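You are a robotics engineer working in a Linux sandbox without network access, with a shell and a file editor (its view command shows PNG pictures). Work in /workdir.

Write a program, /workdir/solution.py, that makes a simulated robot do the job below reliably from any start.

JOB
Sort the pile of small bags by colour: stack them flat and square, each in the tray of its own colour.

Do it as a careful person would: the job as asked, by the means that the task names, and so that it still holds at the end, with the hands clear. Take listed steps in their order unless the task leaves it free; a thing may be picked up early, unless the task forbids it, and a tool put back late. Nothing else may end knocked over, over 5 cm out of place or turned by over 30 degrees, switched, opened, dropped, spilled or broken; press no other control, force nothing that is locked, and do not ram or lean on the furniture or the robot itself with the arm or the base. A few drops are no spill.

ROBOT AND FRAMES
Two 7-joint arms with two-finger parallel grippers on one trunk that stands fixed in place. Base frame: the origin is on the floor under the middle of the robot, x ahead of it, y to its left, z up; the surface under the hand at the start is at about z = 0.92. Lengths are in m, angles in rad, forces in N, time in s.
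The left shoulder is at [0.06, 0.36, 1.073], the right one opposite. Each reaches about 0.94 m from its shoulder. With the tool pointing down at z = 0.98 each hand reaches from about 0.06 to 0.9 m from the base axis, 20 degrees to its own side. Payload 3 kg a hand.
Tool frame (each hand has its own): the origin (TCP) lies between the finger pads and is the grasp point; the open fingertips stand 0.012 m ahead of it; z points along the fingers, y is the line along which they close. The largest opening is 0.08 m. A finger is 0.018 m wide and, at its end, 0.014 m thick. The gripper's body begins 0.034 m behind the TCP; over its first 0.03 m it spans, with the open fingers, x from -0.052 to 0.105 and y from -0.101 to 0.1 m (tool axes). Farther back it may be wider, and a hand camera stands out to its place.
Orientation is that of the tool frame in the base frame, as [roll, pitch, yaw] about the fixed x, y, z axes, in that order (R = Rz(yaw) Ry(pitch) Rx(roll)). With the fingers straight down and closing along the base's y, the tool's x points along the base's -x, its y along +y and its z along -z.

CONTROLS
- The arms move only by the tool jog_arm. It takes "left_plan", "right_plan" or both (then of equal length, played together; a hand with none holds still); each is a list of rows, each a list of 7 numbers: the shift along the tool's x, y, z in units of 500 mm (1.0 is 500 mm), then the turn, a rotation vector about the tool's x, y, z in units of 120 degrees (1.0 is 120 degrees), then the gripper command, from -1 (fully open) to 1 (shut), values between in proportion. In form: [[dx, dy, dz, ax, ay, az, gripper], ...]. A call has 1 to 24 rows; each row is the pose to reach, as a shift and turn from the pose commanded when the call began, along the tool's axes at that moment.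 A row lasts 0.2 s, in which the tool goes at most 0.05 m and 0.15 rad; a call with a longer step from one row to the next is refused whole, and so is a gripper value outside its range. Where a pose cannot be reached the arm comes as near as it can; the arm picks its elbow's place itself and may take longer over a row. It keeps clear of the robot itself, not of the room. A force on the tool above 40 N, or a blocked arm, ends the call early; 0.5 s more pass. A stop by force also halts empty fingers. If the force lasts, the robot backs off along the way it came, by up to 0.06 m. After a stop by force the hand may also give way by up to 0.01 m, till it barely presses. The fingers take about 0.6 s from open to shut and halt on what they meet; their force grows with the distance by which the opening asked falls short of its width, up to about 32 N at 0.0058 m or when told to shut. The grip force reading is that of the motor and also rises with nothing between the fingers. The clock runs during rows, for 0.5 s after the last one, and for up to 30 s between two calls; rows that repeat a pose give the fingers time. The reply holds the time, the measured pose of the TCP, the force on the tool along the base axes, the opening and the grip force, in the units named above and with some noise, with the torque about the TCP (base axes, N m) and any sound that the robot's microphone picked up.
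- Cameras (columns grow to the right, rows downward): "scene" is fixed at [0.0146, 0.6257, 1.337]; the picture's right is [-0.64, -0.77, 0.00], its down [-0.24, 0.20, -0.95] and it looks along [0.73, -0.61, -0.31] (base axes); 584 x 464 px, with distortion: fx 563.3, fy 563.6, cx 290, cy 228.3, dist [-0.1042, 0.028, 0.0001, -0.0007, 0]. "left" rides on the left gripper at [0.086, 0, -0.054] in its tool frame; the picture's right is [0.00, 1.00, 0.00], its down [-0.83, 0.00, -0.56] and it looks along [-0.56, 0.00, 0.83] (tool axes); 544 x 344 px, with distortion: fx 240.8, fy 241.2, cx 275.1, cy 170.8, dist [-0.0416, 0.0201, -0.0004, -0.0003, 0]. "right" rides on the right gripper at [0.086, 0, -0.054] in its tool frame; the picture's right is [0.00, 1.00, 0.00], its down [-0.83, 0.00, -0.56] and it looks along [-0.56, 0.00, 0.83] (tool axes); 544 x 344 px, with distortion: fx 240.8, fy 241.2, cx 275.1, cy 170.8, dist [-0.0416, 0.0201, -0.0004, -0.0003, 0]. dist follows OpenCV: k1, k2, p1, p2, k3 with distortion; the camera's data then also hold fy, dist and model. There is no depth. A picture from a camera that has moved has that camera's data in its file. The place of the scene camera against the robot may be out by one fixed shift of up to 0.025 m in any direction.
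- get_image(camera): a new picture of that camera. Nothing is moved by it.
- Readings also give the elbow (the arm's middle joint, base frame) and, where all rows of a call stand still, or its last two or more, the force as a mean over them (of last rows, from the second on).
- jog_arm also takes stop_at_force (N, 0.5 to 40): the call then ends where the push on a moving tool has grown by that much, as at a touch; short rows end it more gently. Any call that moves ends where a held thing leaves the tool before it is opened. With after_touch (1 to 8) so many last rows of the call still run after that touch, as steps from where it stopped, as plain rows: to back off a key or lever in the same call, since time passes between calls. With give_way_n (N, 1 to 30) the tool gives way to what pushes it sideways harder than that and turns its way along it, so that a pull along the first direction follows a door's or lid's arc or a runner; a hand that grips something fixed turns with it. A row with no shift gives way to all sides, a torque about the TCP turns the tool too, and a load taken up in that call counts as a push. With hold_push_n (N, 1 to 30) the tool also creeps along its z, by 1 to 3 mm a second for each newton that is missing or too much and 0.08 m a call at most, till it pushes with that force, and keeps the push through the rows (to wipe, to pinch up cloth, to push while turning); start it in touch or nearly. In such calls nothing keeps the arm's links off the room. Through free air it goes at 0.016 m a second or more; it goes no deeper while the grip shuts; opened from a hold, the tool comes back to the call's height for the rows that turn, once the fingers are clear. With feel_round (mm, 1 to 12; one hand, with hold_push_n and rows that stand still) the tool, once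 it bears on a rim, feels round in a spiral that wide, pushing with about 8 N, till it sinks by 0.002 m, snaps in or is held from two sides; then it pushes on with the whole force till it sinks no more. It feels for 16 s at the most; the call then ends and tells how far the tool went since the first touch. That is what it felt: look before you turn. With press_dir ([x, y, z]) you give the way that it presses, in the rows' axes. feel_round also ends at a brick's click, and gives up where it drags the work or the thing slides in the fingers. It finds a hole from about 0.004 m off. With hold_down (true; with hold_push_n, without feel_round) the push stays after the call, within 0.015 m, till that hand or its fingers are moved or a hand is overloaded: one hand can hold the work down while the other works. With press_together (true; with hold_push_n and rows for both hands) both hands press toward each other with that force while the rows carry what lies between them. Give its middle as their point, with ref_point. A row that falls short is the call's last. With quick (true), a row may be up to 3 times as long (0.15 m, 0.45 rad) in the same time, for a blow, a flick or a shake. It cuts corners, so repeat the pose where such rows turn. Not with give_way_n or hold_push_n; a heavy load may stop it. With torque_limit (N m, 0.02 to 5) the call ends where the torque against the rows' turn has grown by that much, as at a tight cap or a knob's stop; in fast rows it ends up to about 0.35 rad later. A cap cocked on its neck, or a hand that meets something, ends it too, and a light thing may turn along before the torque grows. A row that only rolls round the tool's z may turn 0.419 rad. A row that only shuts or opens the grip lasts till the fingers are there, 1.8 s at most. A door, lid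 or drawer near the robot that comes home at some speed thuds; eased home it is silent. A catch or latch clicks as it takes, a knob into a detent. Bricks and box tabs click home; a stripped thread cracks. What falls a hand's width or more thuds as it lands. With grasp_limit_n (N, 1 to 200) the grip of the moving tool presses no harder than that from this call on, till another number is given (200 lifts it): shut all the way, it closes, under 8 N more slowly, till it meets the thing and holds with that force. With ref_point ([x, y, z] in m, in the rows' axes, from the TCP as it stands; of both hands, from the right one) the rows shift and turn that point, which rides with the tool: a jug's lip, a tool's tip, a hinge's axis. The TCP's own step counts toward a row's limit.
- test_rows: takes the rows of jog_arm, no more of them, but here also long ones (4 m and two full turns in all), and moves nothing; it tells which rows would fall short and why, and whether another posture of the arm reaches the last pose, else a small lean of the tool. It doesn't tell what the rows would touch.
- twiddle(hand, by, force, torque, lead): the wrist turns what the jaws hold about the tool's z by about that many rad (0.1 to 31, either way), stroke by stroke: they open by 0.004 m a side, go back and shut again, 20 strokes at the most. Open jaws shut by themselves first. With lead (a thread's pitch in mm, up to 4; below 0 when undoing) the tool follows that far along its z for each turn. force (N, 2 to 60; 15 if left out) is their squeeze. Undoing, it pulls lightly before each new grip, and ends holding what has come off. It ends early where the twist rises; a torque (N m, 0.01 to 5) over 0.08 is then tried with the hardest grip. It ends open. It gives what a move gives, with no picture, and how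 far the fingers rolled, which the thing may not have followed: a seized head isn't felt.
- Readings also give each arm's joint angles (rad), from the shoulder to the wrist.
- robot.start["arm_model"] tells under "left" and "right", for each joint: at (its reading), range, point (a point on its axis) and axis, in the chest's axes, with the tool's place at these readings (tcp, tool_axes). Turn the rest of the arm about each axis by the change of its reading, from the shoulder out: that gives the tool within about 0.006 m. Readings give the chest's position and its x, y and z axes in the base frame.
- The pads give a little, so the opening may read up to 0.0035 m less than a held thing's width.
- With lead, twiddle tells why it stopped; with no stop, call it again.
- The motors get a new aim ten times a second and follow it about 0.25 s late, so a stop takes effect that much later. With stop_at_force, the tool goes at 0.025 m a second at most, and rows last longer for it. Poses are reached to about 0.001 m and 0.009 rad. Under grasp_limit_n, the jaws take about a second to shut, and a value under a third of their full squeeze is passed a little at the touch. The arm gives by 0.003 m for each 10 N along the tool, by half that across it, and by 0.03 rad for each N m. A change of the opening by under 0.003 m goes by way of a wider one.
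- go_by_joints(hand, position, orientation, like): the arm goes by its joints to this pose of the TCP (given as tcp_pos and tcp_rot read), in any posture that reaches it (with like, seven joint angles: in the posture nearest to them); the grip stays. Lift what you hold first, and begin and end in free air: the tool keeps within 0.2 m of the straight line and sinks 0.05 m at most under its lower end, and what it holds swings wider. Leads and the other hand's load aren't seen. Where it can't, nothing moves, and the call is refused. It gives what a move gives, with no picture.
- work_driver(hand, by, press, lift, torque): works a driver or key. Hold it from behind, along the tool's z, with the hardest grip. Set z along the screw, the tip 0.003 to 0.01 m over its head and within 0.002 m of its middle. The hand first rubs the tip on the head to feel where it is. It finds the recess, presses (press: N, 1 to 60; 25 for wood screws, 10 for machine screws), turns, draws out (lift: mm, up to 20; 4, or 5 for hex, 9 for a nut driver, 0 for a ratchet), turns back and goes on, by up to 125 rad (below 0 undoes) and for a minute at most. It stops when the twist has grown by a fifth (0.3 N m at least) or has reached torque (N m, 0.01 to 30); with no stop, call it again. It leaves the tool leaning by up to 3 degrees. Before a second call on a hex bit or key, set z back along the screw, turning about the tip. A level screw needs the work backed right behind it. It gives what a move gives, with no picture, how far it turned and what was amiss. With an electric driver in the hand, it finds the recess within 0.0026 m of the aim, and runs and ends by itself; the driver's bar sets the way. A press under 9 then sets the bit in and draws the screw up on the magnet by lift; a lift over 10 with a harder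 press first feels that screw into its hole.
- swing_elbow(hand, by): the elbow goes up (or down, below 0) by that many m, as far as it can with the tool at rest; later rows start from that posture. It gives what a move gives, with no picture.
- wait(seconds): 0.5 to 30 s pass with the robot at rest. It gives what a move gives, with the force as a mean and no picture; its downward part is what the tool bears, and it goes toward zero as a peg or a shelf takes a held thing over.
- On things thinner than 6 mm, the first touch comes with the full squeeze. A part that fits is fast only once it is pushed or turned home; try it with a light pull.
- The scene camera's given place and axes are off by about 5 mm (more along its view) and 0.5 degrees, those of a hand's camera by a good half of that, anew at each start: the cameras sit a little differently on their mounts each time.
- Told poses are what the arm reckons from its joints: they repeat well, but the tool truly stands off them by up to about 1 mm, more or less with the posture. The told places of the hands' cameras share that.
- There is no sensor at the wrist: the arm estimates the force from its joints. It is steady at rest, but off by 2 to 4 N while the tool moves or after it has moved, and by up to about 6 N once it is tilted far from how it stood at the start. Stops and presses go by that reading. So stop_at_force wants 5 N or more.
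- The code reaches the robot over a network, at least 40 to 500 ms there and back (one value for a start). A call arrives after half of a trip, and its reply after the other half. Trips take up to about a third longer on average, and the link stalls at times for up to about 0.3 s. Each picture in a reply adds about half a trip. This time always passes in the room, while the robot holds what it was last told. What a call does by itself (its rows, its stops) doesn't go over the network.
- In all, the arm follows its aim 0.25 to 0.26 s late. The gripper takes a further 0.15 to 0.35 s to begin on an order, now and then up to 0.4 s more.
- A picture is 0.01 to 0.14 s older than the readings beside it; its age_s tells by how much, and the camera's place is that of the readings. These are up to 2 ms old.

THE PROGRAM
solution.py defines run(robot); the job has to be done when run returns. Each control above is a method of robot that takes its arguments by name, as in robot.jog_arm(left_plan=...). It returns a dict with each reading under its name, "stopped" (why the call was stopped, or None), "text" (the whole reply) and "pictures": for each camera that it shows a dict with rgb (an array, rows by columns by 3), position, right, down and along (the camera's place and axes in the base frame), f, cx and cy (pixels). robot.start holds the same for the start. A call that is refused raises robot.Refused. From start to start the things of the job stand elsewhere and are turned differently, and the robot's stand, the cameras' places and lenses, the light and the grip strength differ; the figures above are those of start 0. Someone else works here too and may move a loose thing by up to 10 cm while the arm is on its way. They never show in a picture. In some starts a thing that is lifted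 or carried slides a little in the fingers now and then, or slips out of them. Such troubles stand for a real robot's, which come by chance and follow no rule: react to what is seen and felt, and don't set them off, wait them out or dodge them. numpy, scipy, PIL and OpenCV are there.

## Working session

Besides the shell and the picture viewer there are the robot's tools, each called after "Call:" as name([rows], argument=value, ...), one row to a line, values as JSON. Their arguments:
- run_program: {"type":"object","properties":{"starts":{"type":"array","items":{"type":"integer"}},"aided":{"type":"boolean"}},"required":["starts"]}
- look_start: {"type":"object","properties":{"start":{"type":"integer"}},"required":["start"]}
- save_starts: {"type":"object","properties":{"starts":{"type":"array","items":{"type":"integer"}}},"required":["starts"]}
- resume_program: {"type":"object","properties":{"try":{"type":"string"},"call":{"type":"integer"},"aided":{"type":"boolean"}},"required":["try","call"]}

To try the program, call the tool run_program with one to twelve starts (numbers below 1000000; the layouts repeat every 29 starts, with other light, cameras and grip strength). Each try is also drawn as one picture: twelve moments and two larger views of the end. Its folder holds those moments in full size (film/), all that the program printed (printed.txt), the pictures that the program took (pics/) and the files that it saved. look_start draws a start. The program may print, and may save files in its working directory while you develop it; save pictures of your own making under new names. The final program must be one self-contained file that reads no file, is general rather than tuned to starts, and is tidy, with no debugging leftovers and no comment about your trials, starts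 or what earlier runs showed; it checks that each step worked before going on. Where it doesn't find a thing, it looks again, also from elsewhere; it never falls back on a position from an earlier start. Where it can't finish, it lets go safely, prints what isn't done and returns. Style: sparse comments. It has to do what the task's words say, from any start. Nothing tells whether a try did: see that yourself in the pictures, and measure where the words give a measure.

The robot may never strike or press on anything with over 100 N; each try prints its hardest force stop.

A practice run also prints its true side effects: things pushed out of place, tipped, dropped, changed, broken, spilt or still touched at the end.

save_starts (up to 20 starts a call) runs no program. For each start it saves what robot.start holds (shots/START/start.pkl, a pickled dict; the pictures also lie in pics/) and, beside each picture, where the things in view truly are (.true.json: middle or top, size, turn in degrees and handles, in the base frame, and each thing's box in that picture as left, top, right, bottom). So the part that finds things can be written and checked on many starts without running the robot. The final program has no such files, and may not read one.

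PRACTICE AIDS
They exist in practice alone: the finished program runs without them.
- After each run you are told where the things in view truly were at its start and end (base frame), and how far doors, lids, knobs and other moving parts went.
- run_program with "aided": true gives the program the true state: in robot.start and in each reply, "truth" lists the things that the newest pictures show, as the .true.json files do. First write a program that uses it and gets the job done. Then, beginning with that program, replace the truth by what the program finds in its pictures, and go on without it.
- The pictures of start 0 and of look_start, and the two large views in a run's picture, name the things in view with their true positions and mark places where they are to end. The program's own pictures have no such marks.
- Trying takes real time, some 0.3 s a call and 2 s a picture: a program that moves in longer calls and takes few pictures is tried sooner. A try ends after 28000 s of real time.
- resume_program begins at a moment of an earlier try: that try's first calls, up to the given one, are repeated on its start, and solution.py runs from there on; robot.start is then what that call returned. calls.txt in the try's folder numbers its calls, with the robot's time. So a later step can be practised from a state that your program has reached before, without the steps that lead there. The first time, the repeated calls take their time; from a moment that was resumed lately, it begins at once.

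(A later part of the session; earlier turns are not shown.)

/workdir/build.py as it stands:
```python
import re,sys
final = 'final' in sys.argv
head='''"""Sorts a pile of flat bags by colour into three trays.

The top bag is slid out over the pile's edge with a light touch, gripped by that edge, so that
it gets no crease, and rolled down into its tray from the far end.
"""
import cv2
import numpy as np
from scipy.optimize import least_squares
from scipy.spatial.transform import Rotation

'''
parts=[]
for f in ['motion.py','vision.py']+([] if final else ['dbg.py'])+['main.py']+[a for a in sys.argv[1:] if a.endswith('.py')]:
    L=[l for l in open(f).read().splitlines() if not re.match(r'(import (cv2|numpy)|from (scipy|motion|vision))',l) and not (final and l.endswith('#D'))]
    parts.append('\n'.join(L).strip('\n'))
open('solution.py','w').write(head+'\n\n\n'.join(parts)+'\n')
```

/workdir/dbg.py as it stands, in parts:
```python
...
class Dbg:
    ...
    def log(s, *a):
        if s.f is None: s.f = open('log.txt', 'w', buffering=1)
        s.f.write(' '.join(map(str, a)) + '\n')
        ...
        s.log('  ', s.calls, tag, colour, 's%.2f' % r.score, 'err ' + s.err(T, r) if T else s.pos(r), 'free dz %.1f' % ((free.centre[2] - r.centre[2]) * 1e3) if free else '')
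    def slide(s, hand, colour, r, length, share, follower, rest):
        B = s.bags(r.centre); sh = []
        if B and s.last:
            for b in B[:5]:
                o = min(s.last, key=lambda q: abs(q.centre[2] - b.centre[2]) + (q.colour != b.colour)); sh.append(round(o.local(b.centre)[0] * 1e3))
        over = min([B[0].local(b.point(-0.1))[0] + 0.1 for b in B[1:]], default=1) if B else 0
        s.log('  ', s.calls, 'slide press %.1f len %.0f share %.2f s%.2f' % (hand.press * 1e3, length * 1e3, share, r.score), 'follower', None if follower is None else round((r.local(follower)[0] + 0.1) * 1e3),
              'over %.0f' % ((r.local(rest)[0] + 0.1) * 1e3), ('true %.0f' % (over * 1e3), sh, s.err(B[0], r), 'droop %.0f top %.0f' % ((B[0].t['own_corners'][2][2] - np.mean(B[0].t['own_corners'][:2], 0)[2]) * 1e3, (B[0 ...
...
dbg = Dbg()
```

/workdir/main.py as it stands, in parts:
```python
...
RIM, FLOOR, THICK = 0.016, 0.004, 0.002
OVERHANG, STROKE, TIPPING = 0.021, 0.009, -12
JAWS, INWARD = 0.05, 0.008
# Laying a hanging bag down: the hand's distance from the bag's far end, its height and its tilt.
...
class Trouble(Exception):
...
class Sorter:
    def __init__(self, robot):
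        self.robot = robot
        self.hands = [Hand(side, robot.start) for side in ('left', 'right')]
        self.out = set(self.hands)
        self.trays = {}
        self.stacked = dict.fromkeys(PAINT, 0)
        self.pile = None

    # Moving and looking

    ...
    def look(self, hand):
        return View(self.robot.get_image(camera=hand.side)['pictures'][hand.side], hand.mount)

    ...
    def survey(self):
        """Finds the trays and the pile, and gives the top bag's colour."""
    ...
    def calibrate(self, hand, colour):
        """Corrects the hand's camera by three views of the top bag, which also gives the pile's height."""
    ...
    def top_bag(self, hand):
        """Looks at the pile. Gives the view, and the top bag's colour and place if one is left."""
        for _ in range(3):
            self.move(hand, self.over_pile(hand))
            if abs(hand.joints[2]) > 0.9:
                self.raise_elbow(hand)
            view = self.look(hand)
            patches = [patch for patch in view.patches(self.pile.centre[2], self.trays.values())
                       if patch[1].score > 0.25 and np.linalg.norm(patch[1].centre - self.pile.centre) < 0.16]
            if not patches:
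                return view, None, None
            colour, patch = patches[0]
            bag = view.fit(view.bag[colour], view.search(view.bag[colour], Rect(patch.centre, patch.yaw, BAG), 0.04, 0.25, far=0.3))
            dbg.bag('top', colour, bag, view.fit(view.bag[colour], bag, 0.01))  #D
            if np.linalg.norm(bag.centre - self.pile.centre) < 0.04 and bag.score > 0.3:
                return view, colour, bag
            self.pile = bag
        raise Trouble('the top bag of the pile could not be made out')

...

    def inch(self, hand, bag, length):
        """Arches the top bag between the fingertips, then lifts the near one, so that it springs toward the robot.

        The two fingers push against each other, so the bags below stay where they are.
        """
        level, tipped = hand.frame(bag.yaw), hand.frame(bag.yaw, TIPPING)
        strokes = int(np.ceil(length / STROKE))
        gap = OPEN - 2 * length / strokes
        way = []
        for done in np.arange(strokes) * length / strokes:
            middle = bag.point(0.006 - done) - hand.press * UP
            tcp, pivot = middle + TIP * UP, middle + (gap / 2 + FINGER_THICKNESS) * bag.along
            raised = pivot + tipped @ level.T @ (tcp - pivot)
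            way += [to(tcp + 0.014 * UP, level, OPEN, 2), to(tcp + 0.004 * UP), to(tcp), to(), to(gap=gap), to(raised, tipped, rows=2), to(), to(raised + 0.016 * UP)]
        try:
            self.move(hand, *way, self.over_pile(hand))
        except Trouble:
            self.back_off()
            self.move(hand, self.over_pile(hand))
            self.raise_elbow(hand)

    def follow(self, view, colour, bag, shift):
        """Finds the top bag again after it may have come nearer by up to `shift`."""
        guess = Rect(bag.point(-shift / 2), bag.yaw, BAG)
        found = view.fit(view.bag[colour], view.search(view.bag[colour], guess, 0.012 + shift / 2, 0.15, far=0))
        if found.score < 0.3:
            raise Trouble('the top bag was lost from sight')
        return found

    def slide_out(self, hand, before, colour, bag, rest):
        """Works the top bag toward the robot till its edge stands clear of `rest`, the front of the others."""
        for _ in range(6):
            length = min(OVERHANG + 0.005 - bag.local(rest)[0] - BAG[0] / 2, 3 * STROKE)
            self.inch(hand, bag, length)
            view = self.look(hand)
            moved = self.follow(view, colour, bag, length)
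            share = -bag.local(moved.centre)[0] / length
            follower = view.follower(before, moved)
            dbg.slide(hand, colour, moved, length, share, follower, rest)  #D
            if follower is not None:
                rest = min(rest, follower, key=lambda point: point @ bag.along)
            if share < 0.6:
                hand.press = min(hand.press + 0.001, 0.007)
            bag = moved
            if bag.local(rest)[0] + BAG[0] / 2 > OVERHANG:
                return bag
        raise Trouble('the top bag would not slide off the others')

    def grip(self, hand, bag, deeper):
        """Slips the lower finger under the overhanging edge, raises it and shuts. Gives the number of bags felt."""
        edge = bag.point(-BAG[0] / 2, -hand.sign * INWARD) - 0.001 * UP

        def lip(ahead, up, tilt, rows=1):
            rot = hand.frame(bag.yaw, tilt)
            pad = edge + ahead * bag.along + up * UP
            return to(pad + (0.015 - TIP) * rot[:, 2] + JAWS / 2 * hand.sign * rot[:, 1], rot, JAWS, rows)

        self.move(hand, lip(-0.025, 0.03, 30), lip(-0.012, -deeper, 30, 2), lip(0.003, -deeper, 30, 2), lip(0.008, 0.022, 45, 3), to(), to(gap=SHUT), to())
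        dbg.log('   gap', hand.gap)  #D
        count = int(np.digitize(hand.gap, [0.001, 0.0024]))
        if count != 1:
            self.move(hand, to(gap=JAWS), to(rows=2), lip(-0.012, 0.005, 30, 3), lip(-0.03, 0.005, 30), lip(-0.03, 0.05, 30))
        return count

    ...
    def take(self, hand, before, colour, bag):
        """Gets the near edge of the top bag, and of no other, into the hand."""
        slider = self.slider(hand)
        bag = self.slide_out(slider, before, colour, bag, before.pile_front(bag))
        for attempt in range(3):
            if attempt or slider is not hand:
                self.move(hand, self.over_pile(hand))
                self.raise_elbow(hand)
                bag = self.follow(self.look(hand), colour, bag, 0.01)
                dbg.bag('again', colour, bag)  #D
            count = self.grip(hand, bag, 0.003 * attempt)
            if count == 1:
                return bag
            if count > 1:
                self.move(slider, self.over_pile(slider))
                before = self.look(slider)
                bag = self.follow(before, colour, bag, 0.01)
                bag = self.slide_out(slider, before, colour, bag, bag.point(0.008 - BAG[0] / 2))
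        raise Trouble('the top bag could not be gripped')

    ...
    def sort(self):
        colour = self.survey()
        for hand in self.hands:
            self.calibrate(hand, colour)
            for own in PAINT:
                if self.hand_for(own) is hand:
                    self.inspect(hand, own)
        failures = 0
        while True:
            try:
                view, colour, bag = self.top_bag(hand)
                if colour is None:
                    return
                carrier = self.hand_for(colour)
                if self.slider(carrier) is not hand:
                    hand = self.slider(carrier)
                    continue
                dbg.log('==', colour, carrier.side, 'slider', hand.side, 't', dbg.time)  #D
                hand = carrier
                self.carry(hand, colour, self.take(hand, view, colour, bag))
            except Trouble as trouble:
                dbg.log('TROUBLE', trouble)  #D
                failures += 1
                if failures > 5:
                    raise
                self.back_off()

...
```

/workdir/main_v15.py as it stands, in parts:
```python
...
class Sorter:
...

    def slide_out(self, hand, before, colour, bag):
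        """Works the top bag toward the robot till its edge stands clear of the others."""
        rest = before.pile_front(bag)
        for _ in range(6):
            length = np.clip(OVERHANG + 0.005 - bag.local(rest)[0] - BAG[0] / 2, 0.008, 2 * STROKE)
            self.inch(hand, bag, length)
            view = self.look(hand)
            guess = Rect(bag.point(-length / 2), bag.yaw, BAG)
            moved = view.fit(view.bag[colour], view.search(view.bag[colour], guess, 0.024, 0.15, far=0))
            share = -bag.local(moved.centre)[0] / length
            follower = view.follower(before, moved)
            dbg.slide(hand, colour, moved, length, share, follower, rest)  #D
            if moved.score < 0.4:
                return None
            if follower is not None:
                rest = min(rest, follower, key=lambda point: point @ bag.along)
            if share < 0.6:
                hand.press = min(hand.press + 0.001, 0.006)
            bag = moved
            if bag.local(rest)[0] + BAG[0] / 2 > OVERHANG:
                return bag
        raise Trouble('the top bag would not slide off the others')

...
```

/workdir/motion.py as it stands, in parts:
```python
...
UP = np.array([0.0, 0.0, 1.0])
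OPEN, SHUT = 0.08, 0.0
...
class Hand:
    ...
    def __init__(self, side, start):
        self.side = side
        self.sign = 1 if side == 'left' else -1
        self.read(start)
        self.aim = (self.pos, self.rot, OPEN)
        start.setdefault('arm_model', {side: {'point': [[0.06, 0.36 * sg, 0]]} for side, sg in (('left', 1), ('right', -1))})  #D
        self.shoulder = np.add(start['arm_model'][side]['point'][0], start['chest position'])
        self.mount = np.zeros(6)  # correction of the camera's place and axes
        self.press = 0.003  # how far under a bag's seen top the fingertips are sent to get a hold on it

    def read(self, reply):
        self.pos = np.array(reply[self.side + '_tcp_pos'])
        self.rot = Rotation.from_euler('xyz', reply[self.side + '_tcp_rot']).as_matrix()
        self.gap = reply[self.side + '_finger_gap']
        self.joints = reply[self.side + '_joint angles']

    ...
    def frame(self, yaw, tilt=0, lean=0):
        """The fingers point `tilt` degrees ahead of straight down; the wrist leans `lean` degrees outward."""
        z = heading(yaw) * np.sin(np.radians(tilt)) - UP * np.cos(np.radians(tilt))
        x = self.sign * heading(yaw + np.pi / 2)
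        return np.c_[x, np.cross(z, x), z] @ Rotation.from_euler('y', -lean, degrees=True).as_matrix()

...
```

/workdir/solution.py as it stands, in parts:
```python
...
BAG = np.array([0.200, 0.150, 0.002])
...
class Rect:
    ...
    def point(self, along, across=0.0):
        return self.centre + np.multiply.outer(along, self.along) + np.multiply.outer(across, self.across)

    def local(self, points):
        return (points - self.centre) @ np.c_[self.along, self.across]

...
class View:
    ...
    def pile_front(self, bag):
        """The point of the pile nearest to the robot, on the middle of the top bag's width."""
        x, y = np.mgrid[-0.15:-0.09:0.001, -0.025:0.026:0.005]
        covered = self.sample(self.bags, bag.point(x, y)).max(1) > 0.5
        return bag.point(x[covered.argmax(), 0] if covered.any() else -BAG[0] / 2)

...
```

```bash
cd /workdir && python3 - <<'EOF'
m=open('motion.py').read()
m=m.replace("""        self.press = 0.003  # how far under a bag's seen top the fingertips are sent to get a hold on it
""","")
open('motion.py','w').write(m)
d=open('dbg.py').read()
d=d.replace("def slide(s, hand, colour,","def slide(s, press, colour,").replace("hand.press * 1e3","press * 1e3")
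open('dbg.py','w').write(d)
s=open('main.py').read()
def rep(a,b):
    global s
    assert s.count(a)==1,(s.count(a),a)
    s=s.replace(a,b)
rep("OVERHANG, STROKE, TIPPING = 0.021, 0.009, -12\n","OVERHANG, FARTHEST = 0.021, 0.045\nSTROKE, YIELD, PRESS, TIPPING = 0.009, 0.85, 0.002, -12\n")
rep("""        self.pile = None
""","""        self.pile = None
        self.front = None  # the foremost point of the bags under the top one
""")
rep("""    def inch(self, hand, bag, length):
        \"\"\"Arches the top bag between the fingertips, then lifts the near one, so that it springs toward the robot.

        The two fingers push against each other, so the bags below stay where they are.
        \"\"\"
        level, tipped = hand.frame(bag.yaw), hand.frame(bag.yaw, TIPPING)
        strokes = int(np.ceil(length / STROKE))
        gap = OPEN - 2 * length / strokes
        way = []
        for done in np.arange(strokes) * length / strokes:
            middle = bag.point(0.006 - done) - hand.press * UP
""","""    def inch(self, hand, bag, length, press):
        \"\"\"Arches the top bag between the fingertips, then lifts the near one, so that it springs toward the robot.

        The two fingers push against each other, so the bags below stay where they are. They stay
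        over the middle of the pile as long as that keeps them off the bag's handle.
        \"\"\"
        level, tipped = hand.frame(bag.yaw), hand.frame(bag.yaw, TIPPING)
        strokes = int(np.ceil(length / YIELD / STROKE))
        gap = OPEN - 2 * length / YIELD / strokes
        way = []
        for done in np.arange(strokes) * length / strokes:
            middle = bag.point(min(bag.local(self.pile.centre)[0], 0.01 - done)) - press * UP
""")
a=s.index("    def slide_out("); b=s.index("    def grip(")
s=s[:a]+'''    def slide_out(self, hand, before, colour, bag):
        """Works the top bag toward the robot till its edge stands clear of the others, but not off the pile."""
        press = PRESS
        for _ in range(6):
            missing = min(OVERHANG - bag.local(self.front)[0] - BAG[0] / 2, FARTHEST - bag.local(self.pile.centre)[0])
            if missing <= 0:
                return bag
            length = min(missing + 0.005, 0.03)
            self.inch(hand, bag, length, press)
            view = self.look(hand)
            moved = self.follow(view, colour, bag, length)
            share = -bag.local(moved.centre)[0] / length
            follower = view.follower(before, moved)
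            dbg.slide(press, colour, moved, length, share, follower, self.front)  #D
            if follower is not None:
                self.front = min(self.front, follower, key=lambda point: point @ bag.along)
            bag, press = moved, PRESS + 0.001 * (share < 0.6)
        raise Trouble('the top bag would not slide off the others')

'''+s[b:]
rep("""        bag = self.slide_out(slider, before, colour, bag, before.pile_front(bag))
""","""        if self.front is None:
            self.front = before.pile_front(bag)
        bag = self.slide_out(slider, before, colour, bag)
""")
rep("""                bag = self.slide_out(slider, before, colour, bag, bag.point(0.008 - BAG[0] / 2))
""","""                self.front = bag.point(0.01 - BAG[0] / 2)
                bag = self.slide_out(slider, before, colour, bag)
""")
rep("""            if count == 1:
                return bag
""","""            if count == 1:
                self.front = None
                return bag
""")
rep("""            if np.linalg.norm(bag.centre - self.pile.centre) < 0.04 and bag.score > 0.3:
                return view, colour, bag
            self.pile = bag
""","""            along, across = self.pile.local(bag.centre)
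            slid = FARTHEST * (self.front is not None)
            if -0.015 - slid < along < 0.015 and abs(across) < 0.03 and bag.score > 0.3:
                return view, colour, bag
            self.pile, self.front = bag, None
""")
rep("""        colour = self.survey()
        for hand in self.hands:
            self.calibrate(hand, colour)
""","""        colour = self.survey()
        heights = []
        for hand in self.hands:
            self.calibrate(hand, colour)
            heights.append(self.pile.centre[2])
""")
rep("""        failures = 0
""","""        self.pile.centre[2] = np.mean(heights)
        failures = 0
""")
open('main.py','w').write(s)
EOF
python3 build.py && python3 -c "import ast;ast.parse(open('solution.py').read())" && cat > view.sh <<'EOF'
for d in "$@"; do f=runs/$d/log.txt; echo "--- $d $(grep calib $f | sed -E 's/.*calibrate (.).*err \[[^ ]* [^ ]* ([^]]*)\].*/\1 \2/' | tr '\n' ' ') $(grep ^end $f)"
grep -E "slide press" $f | sed -E "s/.*press ([0-9]).0 len ([0-9]*) share ([-0-9.]*).*true ([0-9]*)', \[[-0-9]*(, ([-0-9]*))?.*droop ([-0-9]*) top ([0-9]*).*/p\1 \2x\3 o\4 l\6;/; s/.*press ([0-9]).0 len ([0-9]*) share ([-0-9.]*).*/p\1 \2x\3;/" | tr '\n' ' '; echo
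grep -E "TROUBLE|SHORT|REFUSED|MOVED|TEXT|WRONG|left over \[\(" $f | cut -c1-150 | head -8; done
EOF
```

```text
(no output)
```

Call:
run_program(starts=[39,18,130,147,167,197], aided=false)

```text
start 39: the program ran to its end; ended at 415 s after 175 calls; force stops 0; side effects: none; picture: runs/021_start39/film.png
truly, at the start (base frame, m): small blue bag middle [0.56, -0.038, 0.951], its own corners [[0.473, 0.062, 0.95], [0.435, -0.083, 0.95], [0.629, -0.133, 0.95], [0.667, 0.012, 0.95]], 100% lying open; small blue bag middle [0.562, -0.028, 0.957], its own corners [[0.477, 0.074, 0.957], [0.436, -0.071, 0.956], [0.629, -0.125, 0.956], [0.669, 0.02, 0.956]], 100% lying open; small blue bag middle [0.558, -0.04, 0.959], its own corners [[0.479, 0.067, 0.959], [0.43, -0.075, 0.958], [0.618, -0.141, 0.958], [0.668, 0.001, 0.958]], 100% lying open; small blue bag middle [0.561, -0.04, 0.967], its own corners [[0.48, 0.066, 0.967], [0.433, -0.076, 0.966], [0.623, -0.139, 0.966], [0.67, 0.003, 0.966]], 100% lying open; small red bag middle [0.561, -0.025, 0.953], its own corners [[0.469, 0.071, 0.952], [0.439, -0.076, 0.952], [0.635, -0.116, 0.952], [0.665, 0.031, 0.952]], 100% lying open; small red bag middle [0.564, -0.029, 0.961], its own corners [[0.479, 0.072, 0.961], [0.438, -0.072, 0.96], [0.631, -0.126, 0.96], [0.671, 0.018, 0.96]], 100% lying open; small red bag middle [0.564, -0.027, 0.965], its own corners [[0.479, 0.075, 0.964], [0.438, -0.069, 0.965], [0.63, -0.124, 0.964], [0.671, 0.02, 0.964]], 100% lying open; small red bag middle [0.558, -0.04, 0.971], its own corners [[0.481, 0.068, 0.971], [0.429, -0.073, 0.971], [0.617, -0.141, 0.97], [0.669, 0.0, 0.97]], 100% lying open; small green bag middle [0.558, -0.036, 0.955],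 its own corners [[0.465, 0.059, 0.954], [0.436, -0.089, 0.954], [0.632, -0.128, 0.954], [0.661, 0.02, 0.954]], 100% lying open; small green bag middle [0.56, -0.04, 0.963], its own corners [[0.467, 0.054, 0.963], [0.438, -0.093, 0.962], [0.635, -0.131, 0.962], [0.663, 0.016, 0.962]], 100% lying open; small green bag middle [0.565, -0.03, 0.969], its own corners [[0.487, 0.077, 0.969], [0.437, -0.065, 0.969], [0.626, -0.131, 0.968], [0.676, 0.01, 0.968]], 100% lying open; blue tray middle [0.827, -0.074, 0.928], turned -90.0 degrees; red tray middle [0.827, -0.261, 0.928], turned -90.0 degrees; green tray middle [0.827, 0.113, 0.928], turned -90.0 degrees; flask cup middle [0.7, -0.43, 1.152], turned -70.0 degrees; vacuum flask middle [0.7, -0.43, 1.046], turned -70.0 degrees
truly, at the end (base frame, m): small blue bag middle [0.835, -0.074, 0.931], its own corners [[0.726, 0.002, 0.931], [0.725, -0.148, 0.931], [0.925, -0.149, 0.931], [0.926, 0.001, 0.931]], 100% lying open; small blue bag middle [0.834, -0.074, 0.929], its own corners [[0.725, 0.001, 0.929], [0.725, -0.149, 0.929], [0.925, -0.149, 0.929], [0.925, 0.001, 0.929]], 100% lying open; small blue bag middle [0.836, -0.073, 0.927], its own corners [[0.726, 0.001, 0.927], [0.727, -0.149, 0.927], [0.927, -0.147, 0.927], [0.926, 0.002, 0.927]], 100% lying open; small blue bag middle [0.836, -0.074, 0.925], its own corners [[0.726, 0.001, 0.925], [0.726, -0.149, 0.925], [0.926, -0.148, 0.925], [0.926, 0.002, 0.925]], 100% lying open; small red bag middle [0.836, -0.262, 0.931], its own corners [[0.726, -0.188, 0.931], [0.728, -0.337, 0.931], [0.928, -0.336, 0.931], [0.926, -0.186, 0.931]], 100% lying open; small red bag middle [0.835, -0.261, 0.929], its own corners [[0.725, -0.187, 0.929], [0.726, -0.337, 0.929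], [0.926, -0.335, 0.929], [0.925, -0.185, 0.929]], 100% lying open; small red bag middle [0.836, -0.261, 0.927], its own corners [[0.727, -0.186, 0.927], [0.727, -0.336, 0.927], [0.927, -0.335, 0.927], [0.927, -0.185, 0.927]], 100% lying open; small red bag middle [0.836, -0.261, 0.925], its own corners [[0.727, -0.186, 0.925], [0.726, -0.336, 0.925], [0.926, -0.337, 0.925], [0.927, -0.187, 0.925]], 100% lying open; small green bag middle [0.835, 0.113, 0.929], its own corners [[0.725, 0.189, 0.929], [0.725, 0.039, 0.929], [0.925, 0.038, 0.929], [0.925, 0.188, 0.929]], 100% lying open; small green bag middle [0.834, 0.115, 0.927], its own corners [[0.724, 0.19, 0.927], [0.725, 0.04, 0.927], [0.925, 0.04, 0.927], [0.924, 0.19, 0.927]], 100% lying open; small green bag middle [0.835, 0.114, 0.925], its own corners [[0.726, 0.189, 0.925], [0.726, 0.039, 0.925], [0.926, 0.039, 0.925], [0.926, 0.189, 0.925]], 100% lying open; blue tray middle [0.827, -0.074, 0.928], turned -90.0 degrees; red tray middle [0.827, -0.261, 0.928], turned -90.0 degrees; green tray middle [0.827, 0.113, 0.928], turned -90.0 degrees; flask cup middle [0.7, -0.43, 1.152], turned -70.0 degrees; grey lid middle [0.56, 0.395, 0.931], turned -90.0 degrees

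start 18: the program ran to its end; ended at 470 s after 186 calls; force stops 0; side effects: none; picture: runs/021_start18/film.png
truly, at the start (base frame, m): small blue bag middle [0.548, 0.22, 0.951], its own corners [[0.468, 0.326, 0.95], [0.421, 0.183, 0.95], [0.611, 0.12, 0.95], [0.658, 0.263, 0.95]], 100% lying open; small blue bag middle [0.55, 0.23, 0.957], its own corners [[0.472, 0.336, 0.957], [0.422, 0.195, 0.956], [0.611, 0.129, 0.956], [0.66, 0.271, 0.956]], 100% lying open; small blue bag middle [0.545, 0.218, 0.959], its own corners [[0.474, 0.33, 0.959], [0.415, 0.191, 0.958], [0.6, 0.114, 0.958], [0.658, 0.252, 0.958]], 100% lying open; small blue bag middle [0.548, 0.218, 0.967], its own corners [[0.475, 0.329, 0.967], [0.419, 0.19, 0.966], [0.604, 0.115, 0.966], [0.66, 0.254, 0.966]], 100% lying open; small red bag middle [0.55, 0.233, 0.953], its own corners [[0.463, 0.334, 0.952], [0.425, 0.189, 0.952], [0.618, 0.137, 0.952], [0.657, 0.282, 0.952]], 100% lying open; small red bag middle [0.552, 0.228, 0.961], its own corners [[0.474, 0.335, 0.961], [0.424, 0.193, 0.96], [0.613, 0.128, 0.96], [0.663, 0.269, 0.96]], 100% lying open; small red bag middle [0.552, 0.231, 0.965], its own corners [[0.474, 0.338, 0.964], [0.424, 0.196, 0.965], [0.613, 0.13, 0.964], [0.663, 0.271, 0.964]], 100% lying open; small red bag middle [0.546, 0.219, 0.971], its own corners [[0.475, 0.331, 0.971], [0.415, 0.193, 0.971], [0.599, 0.114, 0.97], [0.659, 0.251, 0.97]], 100% lying open; small green bag middle [0.546, 0.222, 0.955], its own corners [[0.459, 0.322, 0.954], [0.421, 0.177, 0.954], [0.614, 0.126, 0.954], [0.652, 0.271, 0.954]], 100% lying open; small green bag middle [0.548, 0.218, 0.963], its own corners [[0.46, 0.318, 0.963], [0.423, 0.173,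 0.962], [0.617, 0.123, 0.962], [0.654, 0.268, 0.962]], 100% lying open; small green bag middle [0.554, 0.227, 0.969], its own corners [[0.482, 0.339, 0.969], [0.424, 0.201, 0.969], [0.608, 0.123, 0.968], [0.666, 0.261, 0.968]], 100% lying open; blue tray middle [0.827, 0.126, 0.928], turned -90.0 degrees; red tray middle [0.828, -0.074, 0.928], turned -91.0 degrees; green tray middle [0.827, 0.313, 0.928], turned -90.0 degrees; flask cup middle [0.7, -0.23, 1.152], turned -70.0 degrees; orange battery middle [0.614, 0.505, 0.952], turned -90.0 degrees
truly, at the end (base frame, m): small blue bag middle [0.838, 0.126, 0.931], its own corners [[0.728, 0.2, 0.931], [0.729, 0.05, 0.931], [0.929, 0.052, 0.931], [0.928, 0.202, 0.931]], 100% lying open; small blue bag middle [0.837, 0.126, 0.929], its own corners [[0.727, 0.2, 0.929], [0.728, 0.05, 0.929], [0.928, 0.052, 0.929], [0.927, 0.202, 0.929]], 100% lying open; small blue bag middle [0.838, 0.128, 0.927], its own corners [[0.728, 0.203, 0.927], [0.728, 0.053, 0.927], [0.928, 0.053, 0.927], [0.928, 0.203, 0.927]], 100% lying open; small blue bag middle [0.834, 0.126, 0.925], its own corners [[0.724, 0.201, 0.925], [0.725, 0.051, 0.925], [0.924, 0.051, 0.925], [0.924, 0.201, 0.925]], 100% lying open; small red bag middle [0.837, -0.076, 0.931], its own corners [[0.729, 0.001, 0.931], [0.727, -0.149, 0.931], [0.927, -0.152, 0.931], [0.929, -0.002, 0.931]], 100% lying open; small red bag middle [0.839, -0.075, 0.929], its own corners [[0.731, 0.002, 0.929], [0.728, -0.148, 0.929], [0.928, -0.152, 0.929], [0.931, -0.002, 0.929]], 100% lying open; small red bag middle [0.839, -0.075, 0.927], its own corners [[0.73, 0.001, 0.927], [0.729, -0.149, 0.927], [0.929, -0.15, 0.927], [0.93, 0.0, 0.927]], 100% lying open; small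 red bag middle [0.838, -0.075, 0.925], its own corners [[0.73, 0.002, 0.925], [0.727, -0.147, 0.925], [0.927, -0.151, 0.925], [0.93, -0.002, 0.925]], 100% lying open; small green bag middle [0.837, 0.314, 0.929], its own corners [[0.727, 0.389, 0.929], [0.727, 0.239, 0.929], [0.927, 0.238, 0.929], [0.927, 0.388, 0.929]], 100% lying open; small green bag middle [0.836, 0.314, 0.927], its own corners [[0.726, 0.389, 0.927], [0.726, 0.239, 0.927], [0.926, 0.239, 0.927], [0.926, 0.389, 0.927]], 100% lying open; small green bag middle [0.835, 0.313, 0.925], its own corners [[0.725, 0.387, 0.925], [0.726, 0.237, 0.925], [0.926, 0.239, 0.925], [0.925, 0.389, 0.925]], 100% lying open; blue tray middle [0.827, 0.126, 0.928], turned -90.0 degrees; red tray middle [0.828, -0.074, 0.928], turned -91.0 degrees; green tray middle [0.827, 0.313, 0.928], turned -90.0 degrees; red memory card middle [0.564, 0.505, 0.944], turned -90.0 degrees; orange battery middle [0.614, 0.505, 0.952], turned -90.0 degrees

start 130: the program ran to its end; ended at 489 s after 187 calls; force stops 0; side effects: none; picture: runs/021_start130/film.png
truly, at the start (base frame, m): small blue bag middle [0.578, 0.276, 0.951], its own corners [[0.484, 0.369, 0.95], [0.457, 0.221, 0.95], [0.654, 0.186, 0.95], [0.681, 0.333, 0.95]], 100% lying open; small blue bag middle [0.579, 0.286, 0.957], its own corners [[0.486, 0.38, 0.957], [0.457, 0.233, 0.956], [0.653, 0.194, 0.956], [0.682, 0.342, 0.956]], 100% lying open; small blue bag middle [0.576, 0.273, 0.959], its own corners [[0.489, 0.374, 0.959], [0.451, 0.229, 0.958], [0.644, 0.177, 0.958], [0.683, 0.322, 0.958]], 100% lying open; small blue bag middle [0.579, 0.274, 0.967], its own corners [[0.49, 0.373, 0.967], [0.454, 0.228, 0.966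], [0.648, 0.179, 0.966], [0.685, 0.325, 0.966]], 100% lying open; small red bag middle [0.578, 0.289, 0.953], its own corners [[0.478, 0.377, 0.952], [0.46, 0.228, 0.952], [0.659, 0.203, 0.952], [0.677, 0.352, 0.952]], 100% lying open; small red bag middle [0.581, 0.284, 0.961], its own corners [[0.489, 0.379, 0.961], [0.459, 0.232, 0.96], [0.656, 0.193, 0.96], [0.685, 0.34, 0.96]], 100% lying open; small red bag middle [0.581, 0.287, 0.965], its own corners [[0.489, 0.382, 0.964], [0.459, 0.235, 0.965], [0.655, 0.195, 0.964], [0.685, 0.342, 0.964]], 100% lying open; small red bag middle [0.576, 0.274, 0.971], its own corners [[0.491, 0.375, 0.971], [0.451, 0.231, 0.971], [0.643, 0.177, 0.97], [0.683, 0.322, 0.97]], 100% lying open; small green bag middle [0.575, 0.277, 0.955], its own corners [[0.476, 0.365, 0.954], [0.458, 0.216, 0.954], [0.656, 0.192, 0.954], [0.674, 0.341, 0.954]], 100% lying open; small green bag middle [0.578, 0.274, 0.963], its own corners [[0.478, 0.36, 0.963], [0.461, 0.211, 0.962], [0.66, 0.189, 0.962], [0.677, 0.338, 0.962]], 100% lying open; small green bag middle [0.583, 0.283, 0.969], its own corners [[0.496, 0.384, 0.969], [0.458, 0.239, 0.969], [0.651, 0.188, 0.968], [0.69, 0.332, 0.968]], 100% lying open; blue tray middle [0.827, 0.126, 0.928], turned -90.0 degrees; red tray middle [0.838, -0.068, 0.928], turned -90.0 degrees; green tray middle [0.827, 0.313, 0.928], turned -90.0 degrees; flask cup middle [0.7, -0.23, 1.152], turned -70.0 degrees; vacuum flask middle [0.7, -0.23, 1.046], turned -70.0 degrees
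truly, at the end (base frame, m): small blue bag middle [0.841, 0.127, 0.931], its own corners [[0.729, 0.199, 0.931], [0.733, 0.049, 0.931], [0.933, 0.054, 0.931], [0.929, 0.204, 0.931]], 100% lying open; small blue bag middle [0.838, 0.128, 0.929], its own corners [[0.727, 0.201, 0.929], [0.729, 0.051, 0.929], [0.929, 0.054, 0.929], [0.927, 0.204, 0.929]], 100% lying open; small blue bag middle [0.837, 0.126, 0.927], its own corners [[0.728, 0.201, 0.927], [0.728, 0.051, 0.927], [0.928, 0.051, 0.927], [0.928, 0.2, 0.927]], 100% lying open; small blue bag middle [0.837, 0.127, 0.925], its own corners [[0.728, 0.202, 0.925], [0.728, 0.052, 0.925], [0.928, 0.051, 0.925], [0.928, 0.201, 0.925]], 100% lying open; small red bag middle [0.849, -0.069, 0.931], its own corners [[0.739, 0.005, 0.931], [0.741, -0.145, 0.931], [0.941, -0.143, 0.931], [0.939, 0.007, 0.931]], 100% lying open; small red bag middle [0.847, -0.069, 0.929], its own corners [[0.738, 0.006, 0.929], [0.737, -0.144, 0.929], [0.937, -0.145, 0.929], [0.938, 0.005, 0.929]], 100% lying open; small red bag middle [0.851, -0.067, 0.925], its own corners [[0.741, 0.007, 0.925], [0.742, -0.143, 0.925], [0.942, -0.142, 0.925], [0.941, 0.008, 0.925]], 100% lying open; small green bag middle [0.837, 0.312, 0.929], its own corners [[0.728, 0.387, 0.929], [0.728, 0.237, 0.929], [0.928, 0.237, 0.929], [0.928, 0.387, 0.929]], 100% lying open; small green bag middle [0.836, 0.313, 0.927], its own corners [[0.727, 0.389, 0.927], [0.727, 0.239, 0.927], [0.927, 0.238, 0.927], [0.927, 0.388, 0.927]], 100% lying open; small green bag middle [0.836, 0.313, 0.925], its own corners [[0.727, 0.389, 0.925], [0.726, 0.239, 0.925], [0.926, 0.237, 0.925], [0.927, 0.387, 0.925]], 100% lying open; blue tray middle [0.827, 0.126, 0.928],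 turned -90.0 degrees; red tray middle [0.838, -0.068, 0.928], turned -90.0 degrees; green tray middle [0.827, 0.313, 0.928], turned -90.0 degrees; red memory card middle [0.564, 0.505, 0.944], turned -90.0 degrees; orange battery middle [0.614, 0.505, 0.952], turned -90.0 degrees; blue parts block middle [0.59, 0.505, 0.93], turned -90.0 degrees
truly, parts that move: stationery drawer slides from 0 (shut) to 250 (open) mm: 0 at the start, 0 to 0 on the way, 0 at the end

start 147: the program ran to its end; ended at 448 s after 176 calls; force stops 0; side effects: none; picture: runs/021_start147/film.png
truly, at the start (base frame, m): small blue bag middle [0.565, 0.121, 0.951], its own corners [[0.5, 0.236, 0.95], [0.433, 0.102, 0.95], [0.613, 0.013, 0.95], [0.679, 0.147, 0.95]], 100% lying open; small blue bag middle [0.569, 0.13, 0.957], its own corners [[0.506, 0.247, 0.957], [0.437, 0.113, 0.956], [0.615, 0.022, 0.956], [0.683, 0.155, 0.956]], 100% lying open; small blue bag middle [0.562, 0.119, 0.959], its own corners [[0.507, 0.24, 0.959], [0.429, 0.111, 0.958], [0.601, 0.008, 0.958], [0.678, 0.136, 0.958]], 100% lying open; small blue bag middle [0.565, 0.119, 0.967], its own corners [[0.508, 0.239, 0.967], [0.433, 0.109, 0.966], [0.606, 0.009, 0.966], [0.681, 0.138, 0.966]], 100% lying open; small red bag middle [0.568, 0.133, 0.953], its own corners [[0.497, 0.245, 0.952], [0.438, 0.108, 0.952], [0.622, 0.029, 0.952], [0.681, 0.167, 0.952]], 100% lying open; small red bag middle [0.57, 0.128, 0.961], its own corners [[0.508, 0.245, 0.961], [0.439, 0.112, 0.96], [0.616, 0.02, 0.96], [0.685, 0.153, 0.96]], 100% lying open; small red bag middle [0.571, 0.131, 0.965], its own corners [[0.508, 0.248, 0.964], [0.439, 0.115, 0.965], [0.616, 0.022, 0.964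], [0.686, 0.155, 0.964]], 100% lying open; small red bag middle [0.562, 0.119, 0.971], its own corners [[0.508, 0.241, 0.971], [0.43, 0.113, 0.971], [0.6, 0.008, 0.97], [0.679, 0.136, 0.97]], 100% lying open; small green bag middle [0.563, 0.123, 0.955], its own corners [[0.491, 0.234, 0.954], [0.433, 0.096, 0.954], [0.617, 0.018, 0.954], [0.675, 0.156, 0.954]], 100% lying open; small green bag middle [0.564, 0.119, 0.963], its own corners [[0.492, 0.23, 0.963], [0.434, 0.091, 0.962], [0.619, 0.014, 0.962], [0.677, 0.153, 0.962]], 100% lying open; small green bag middle [0.571, 0.127, 0.969], its own corners [[0.517, 0.248, 0.969], [0.439, 0.119, 0.969], [0.61, 0.016, 0.968], [0.688, 0.144, 0.968]], 100% lying open; blue tray middle [0.827, -0.024, 0.928], turned -90.0 degrees; red tray middle [0.827, -0.211, 0.928], turned -90.0 degrees; green tray middle [0.827, 0.163, 0.928], turned -90.0 degrees; flat brown box middle [0.558, 0.129, 0.935], turned -117.0 degrees; red memory card middle [0.564, 0.355, 0.944], turned -90.0 degrees
truly, at the end (base frame, m): small blue bag middle [0.839, -0.025, 0.931], its own corners [[0.729, 0.051, 0.931], [0.729, -0.099, 0.931], [0.929, -0.1, 0.931], [0.929, 0.05, 0.931]], 100% lying open; small blue bag middle [0.837, -0.024, 0.929], its own corners [[0.727, 0.05, 0.929], [0.728, -0.099, 0.929], [0.928, -0.099, 0.929], [0.927, 0.051, 0.929]], 100% lying open; small blue bag middle [0.84, -0.025, 0.927], its own corners [[0.73, 0.05, 0.927], [0.73, -0.1, 0.927], [0.93, -0.099, 0.927], [0.93, 0.051, 0.927]], 100% lying open; small blue bag middle [0.838, -0.026, 0.925], its own corners [[0.729, 0.049, 0.925], [0.729, -0.101, 0.925], [0.929, -0.101, 0.925], [0.929, 0.049, 0.925]], 100% lying open; small red bag middle [0.837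, -0.212, 0.931], its own corners [[0.727, -0.138, 0.931], [0.728, -0.288, 0.931], [0.928, -0.286, 0.931], [0.927, -0.136, 0.931]], 100% lying open; small red bag middle [0.836, -0.212, 0.929], its own corners [[0.727, -0.136, 0.929], [0.726, -0.286, 0.929], [0.926, -0.287, 0.929], [0.927, -0.137, 0.929]], 100% lying open; small red bag middle [0.839, -0.214, 0.927], its own corners [[0.73, -0.138, 0.927], [0.729, -0.288, 0.927], [0.929, -0.289, 0.927], [0.93, -0.139, 0.927]], 100% lying open; small red bag middle [0.837, -0.21, 0.925], its own corners [[0.729, -0.134, 0.925], [0.727, -0.284, 0.925], [0.927, -0.286, 0.925], [0.929, -0.136, 0.925]], 100% lying open; small green bag middle [0.836, 0.162, 0.929], its own corners [[0.726, 0.237, 0.929], [0.726, 0.087, 0.929], [0.926, 0.087, 0.929], [0.926, 0.237, 0.929]], 100% lying open; small green bag middle [0.835, 0.164, 0.927], its own corners [[0.725, 0.238, 0.927], [0.725, 0.089, 0.927], [0.925, 0.089, 0.927], [0.925, 0.239, 0.927]], 100% lying open; small green bag middle [0.835, 0.162, 0.925], its own corners [[0.725, 0.237, 0.925], [0.725, 0.087, 0.925], [0.925, 0.087, 0.925], [0.925, 0.237, 0.925]], 100% lying open; blue tray middle [0.827, -0.024, 0.928], turned -90.0 degrees; red tray middle [0.827, -0.211, 0.928], turned -90.0 degrees; green tray middle [0.827, 0.163, 0.928], turned -90.0 degrees; flask cup middle [0.7, -0.38, 1.152], turned -70.0 degrees; grey lid middle [0.56, 0.445, 0.931], turned -90.0 degrees

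start 167: the program ran to its end; ended at 433 s after 183 calls; force stops 0; side effects: none; picture: runs/021_start167/film.png
truly, at the start (base frame, m): small blue bag middle [0.485, 0.042, 0.957], its own corners [[0.368, 0.105, 0.957], [0.384, -0.044, 0.956], [0.583, -0.023, 0.956], [0.567, 0.126, 0.956]], 100% lying open; small blue bag middle [0.485, 0.029, 0.959], its own corners [[0.373, 0.099, 0.959], [0.379, -0.05, 0.958], [0.579, -0.042, 0.958], [0.572, 0.108, 0.958]], 100% lying open; small blue bag middle [0.488, 0.031, 0.967], its own corners [[0.374, 0.099, 0.967], [0.383, -0.051, 0.966], [0.582, -0.039, 0.966], [0.573, 0.111, 0.966]], 100% lying open; small red bag middle [0.482, 0.045, 0.953], its own corners [[0.361, 0.099, 0.952], [0.388, -0.049, 0.952], [0.585, -0.013, 0.952], [0.558, 0.135, 0.952]], 100% lying open; small red bag middle [0.486, 0.044, 0.965], its own corners [[0.369, 0.107, 0.964], [0.385, -0.042, 0.965], [0.584, -0.022, 0.964], [0.568, 0.128, 0.964]], 100% lying open; small red bag middle [0.485, 0.03, 0.971], its own corners [[0.373, 0.101, 0.971], [0.378, -0.049, 0.971], [0.578, -0.042, 0.97], [0.573, 0.108, 0.97]], 100% lying open; small green bag middle [0.484, 0.033, 0.955], its own corners [[0.362, 0.086, 0.954], [0.39, -0.061, 0.954], [0.586, -0.025, 0.954], [0.559, 0.123, 0.954]], 100% lying open; small green bag middle [0.487, 0.03, 0.963], its own corners [[0.366, 0.083, 0.963], [0.394, -0.064, 0.962], [0.59, -0.026, 0.962], [0.562, 0.121, 0.962]], 100% lying open; small green bag middle [0.489, 0.041, 0.969], its own corners [[0.376, 0.111, 0.969], [0.382, -0.038, 0.969], [0.582, -0.03, 0.968], [0.576, 0.12, 0.968]], 100% lying open; blue tray middle [0.777, 0.026, 0.928], turned -90.0 degrees; red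 tray middle [0.777, -0.161, 0.928], turned -90.0 degrees; green tray middle [0.777, 0.213, 0.928], turned -90.0 degrees; flask cup middle [0.65, -0.33, 1.152], turned -70.0 degrees; vacuum flask middle [0.65, -0.33, 1.046], turned -70.0 degrees; orange battery middle [0.564, 0.405, 0.952], turned -90.0 degrees; drink carton middle [0.78, -0.31, 0.972], turned -87.0 degrees
truly, at the end (base frame, m): small blue bag middle [0.789, 0.026, 0.931], its own corners [[0.679, 0.101, 0.931], [0.679, -0.049, 0.931], [0.879, -0.049, 0.931], [0.879, 0.101, 0.931]], 100% lying open; small blue bag middle [0.788, 0.027, 0.929], its own corners [[0.679, 0.102, 0.929], [0.678, -0.048, 0.929], [0.878, -0.049, 0.929], [0.879, 0.101, 0.929]], 100% lying open; small blue bag middle [0.786, 0.025, 0.927], its own corners [[0.677, 0.1, 0.927], [0.676, -0.05, 0.927], [0.876, -0.051, 0.927], [0.877, 0.099, 0.927]], 100% lying open; small blue bag middle [0.788, 0.028, 0.925], its own corners [[0.679, 0.103, 0.925], [0.679, -0.047, 0.925], [0.879, -0.047, 0.925], [0.879, 0.103, 0.925]], 100% lying open; small red bag middle [0.785, -0.162, 0.931], its own corners [[0.675, -0.086, 0.931], [0.675, -0.236, 0.931], [0.875, -0.237, 0.931], [0.875, -0.087, 0.931]], 100% lying open; small red bag middle [0.786, -0.162, 0.929], its own corners [[0.677, -0.086, 0.929], [0.676, -0.236, 0.929], [0.876, -0.237, 0.929], [0.877, -0.087, 0.929]], 100% lying open; small red bag middle [0.787, -0.161, 0.927], its own corners [[0.676, -0.087, 0.927], [0.678, -0.237, 0.927], [0.878, -0.234, 0.927], [0.876, -0.084, 0.927]], 100% lying open; small red bag middle [0.787, -0.161, 0.925], its own corners [[0.675, -0.088, 0.925], [0.679, -0.238, 0.925], [0.879, -0.234, 0.925], [0.875, -0.084, 0.925]], 100% lying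 open; small green bag middle [0.786, 0.212, 0.929], its own corners [[0.676, 0.286, 0.929], [0.677, 0.136, 0.929], [0.877, 0.138, 0.929], [0.876, 0.287, 0.929]], 100% lying open; small green bag middle [0.784, 0.212, 0.927], its own corners [[0.675, 0.287, 0.927], [0.674, 0.138, 0.927], [0.874, 0.136, 0.927], [0.875, 0.286, 0.927]], 100% lying open; small green bag middle [0.784, 0.213, 0.925], its own corners [[0.676, 0.29, 0.925], [0.673, 0.14, 0.925], [0.873, 0.136, 0.925], [0.876, 0.286, 0.925]], 100% lying open; blue tray middle [0.777, 0.026, 0.928], turned -90.0 degrees; red tray middle [0.777, -0.161, 0.928], turned -90.0 degrees; green tray middle [0.777, 0.213, 0.928], turned -90.0 degrees; flask cup middle [0.65, -0.33, 1.152], turned -70.0 degrees; red memory card middle [0.514, 0.405, 0.944], turned -90.0 degrees

start 197: the program ran to its end; ended at 451 s after 192 calls; force stops 0; side effects: none; picture: runs/021_start197/film.png
truly, at the start (base frame, m): small blue bag middle [0.557, 0.17, 0.951], its own corners [[0.425, 0.166, 0.95], [0.513, 0.045, 0.95], [0.675, 0.163, 0.95], [0.587, 0.284, 0.95]], 100% lying open; small blue bag middle [0.551, 0.177, 0.957], its own corners [[0.418, 0.176, 0.957], [0.505, 0.053, 0.956], [0.668, 0.168, 0.956], [0.582, 0.291, 0.956]], 100% lying open; small blue bag middle [0.558, 0.167, 0.959], its own corners [[0.425, 0.173, 0.959], [0.503, 0.046, 0.958], [0.674, 0.15, 0.958], [0.596, 0.278, 0.958]], 100% lying open; small blue bag middle [0.559, 0.169, 0.967], its own corners [[0.426, 0.174, 0.967], [0.507, 0.047, 0.966], [0.676, 0.154, 0.966], [0.595, 0.281, 0.966]], 100% lying open; small red bag middle [0.548, 0.179, 0.953], its own corners [[0.416, 0.168, 0.952], [0.511, 0.052, 0.952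], [0.665, 0.178, 0.952], [0.57, 0.294, 0.952]], 100% lying open; small red bag middle [0.553, 0.178, 0.961], its own corners [[0.421, 0.177, 0.961], [0.507, 0.054, 0.96], [0.671, 0.169, 0.96], [0.584, 0.292, 0.96]], 100% lying open; small red bag middle [0.551, 0.18, 0.965], its own corners [[0.419, 0.179, 0.964], [0.504, 0.056, 0.965], [0.668, 0.17, 0.964], [0.583, 0.293, 0.964]], 100% lying open; small red bag middle [0.557, 0.167, 0.971], its own corners [[0.425, 0.175, 0.971], [0.502, 0.047, 0.971], [0.674, 0.149, 0.97], [0.597, 0.278, 0.97]], 100% lying open; small green bag middle [0.555, 0.169, 0.955], its own corners [[0.422, 0.157, 0.954], [0.518, 0.041, 0.954], [0.672, 0.169, 0.954], [0.577, 0.284, 0.954]], 100% lying open; small green bag middle [0.559, 0.168, 0.963], its own corners [[0.427, 0.156, 0.963], [0.523, 0.041, 0.962], [0.677, 0.169, 0.962], [0.58, 0.284, 0.962]], 100% lying open; small green bag middle [0.555, 0.179, 0.969], its own corners [[0.423, 0.186, 0.969], [0.501, 0.058, 0.969], [0.671, 0.162, 0.968], [0.593, 0.29, 0.968]], 100% lying open; blue tray middle [0.827, 0.126, 0.928], turned -90.0 degrees; red tray middle [0.827, -0.061, 0.928], turned -90.0 degrees; green tray middle [0.827, 0.313, 0.928], turned -90.0 degrees; flask cup middle [0.7, -0.23, 1.152], turned -70.0 degrees; flat brown box middle [0.547, 0.168, 0.935], turned -55.0 degrees
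truly, at the end (base frame, m): small blue bag middle [0.835, 0.126, 0.931], its own corners [[0.726, 0.2, 0.931], [0.726, 0.051, 0.931], [0.926, 0.051, 0.931], [0.926, 0.201, 0.931]], 100% lying open; small blue bag middle [0.835, 0.125, 0.929], its own corners [[0.726, 0.201, 0.929], [0.726, 0.051, 0.929], [0.926, 0.05, 0.929], [0.926, 0.2, 0.929]], 100% lying open; small blue bag middle [0.836, 0.125, 0.927], its own corners [[0.727, 0.201, 0.927], [0.727, 0.051, 0.927], [0.927, 0.05, 0.927], [0.927, 0.2, 0.927]], 100% lying open; small blue bag middle [0.835, 0.126, 0.925], its own corners [[0.726, 0.202, 0.925], [0.725, 0.052, 0.925], [0.925, 0.05, 0.925], [0.926, 0.2, 0.925]], 100% lying open; small red bag middle [0.837, -0.06, 0.931], its own corners [[0.728, 0.015, 0.931], [0.727, -0.135, 0.931], [0.927, -0.136, 0.931], [0.928, 0.014, 0.931]], 100% lying open; small red bag middle [0.835, -0.061, 0.929], its own corners [[0.726, 0.014, 0.929], [0.726, -0.136, 0.929], [0.926, -0.136, 0.929], [0.926, 0.013, 0.929]], 100% lying open; small red bag middle [0.837, -0.061, 0.927], its own corners [[0.728, 0.014, 0.927], [0.728, -0.136, 0.927], [0.928, -0.135, 0.927], [0.928, 0.014, 0.927]], 100% lying open; small red bag middle [0.838, -0.061, 0.925], its own corners [[0.729, 0.015, 0.925], [0.727, -0.135, 0.925], [0.927, -0.137, 0.925], [0.929, 0.013, 0.925]], 100% lying open; small green bag middle [0.837, 0.314, 0.929], its own corners [[0.727, 0.388, 0.929], [0.728, 0.238, 0.929], [0.928, 0.239, 0.929], [0.927, 0.389, 0.929]], 100% lying open; small green bag middle [0.836, 0.316, 0.927], its own corners [[0.725, 0.388, 0.927], [0.729, 0.238, 0.927], [0.929, 0.243, 0.927], [0.925, 0.393, 0.927]], 100% lying open; small green bag middle [0.836, 0.314, 0.925], its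 own corners [[0.726, 0.388, 0.925], [0.727, 0.238, 0.925], [0.927, 0.239, 0.925], [0.926, 0.389, 0.925]], 100% lying open; blue tray middle [0.827, 0.126, 0.928], turned -90.0 degrees; red tray middle [0.827, -0.061, 0.928], turned -90.0 degrees; green tray middle [0.827, 0.313, 0.928], turned -90.0 degrees; red memory card middle [0.564, 0.505, 0.944], turned -90.0 degrees; orange battery middle [0.614, 0.505, 0.952], turned -90.0 degrees
```

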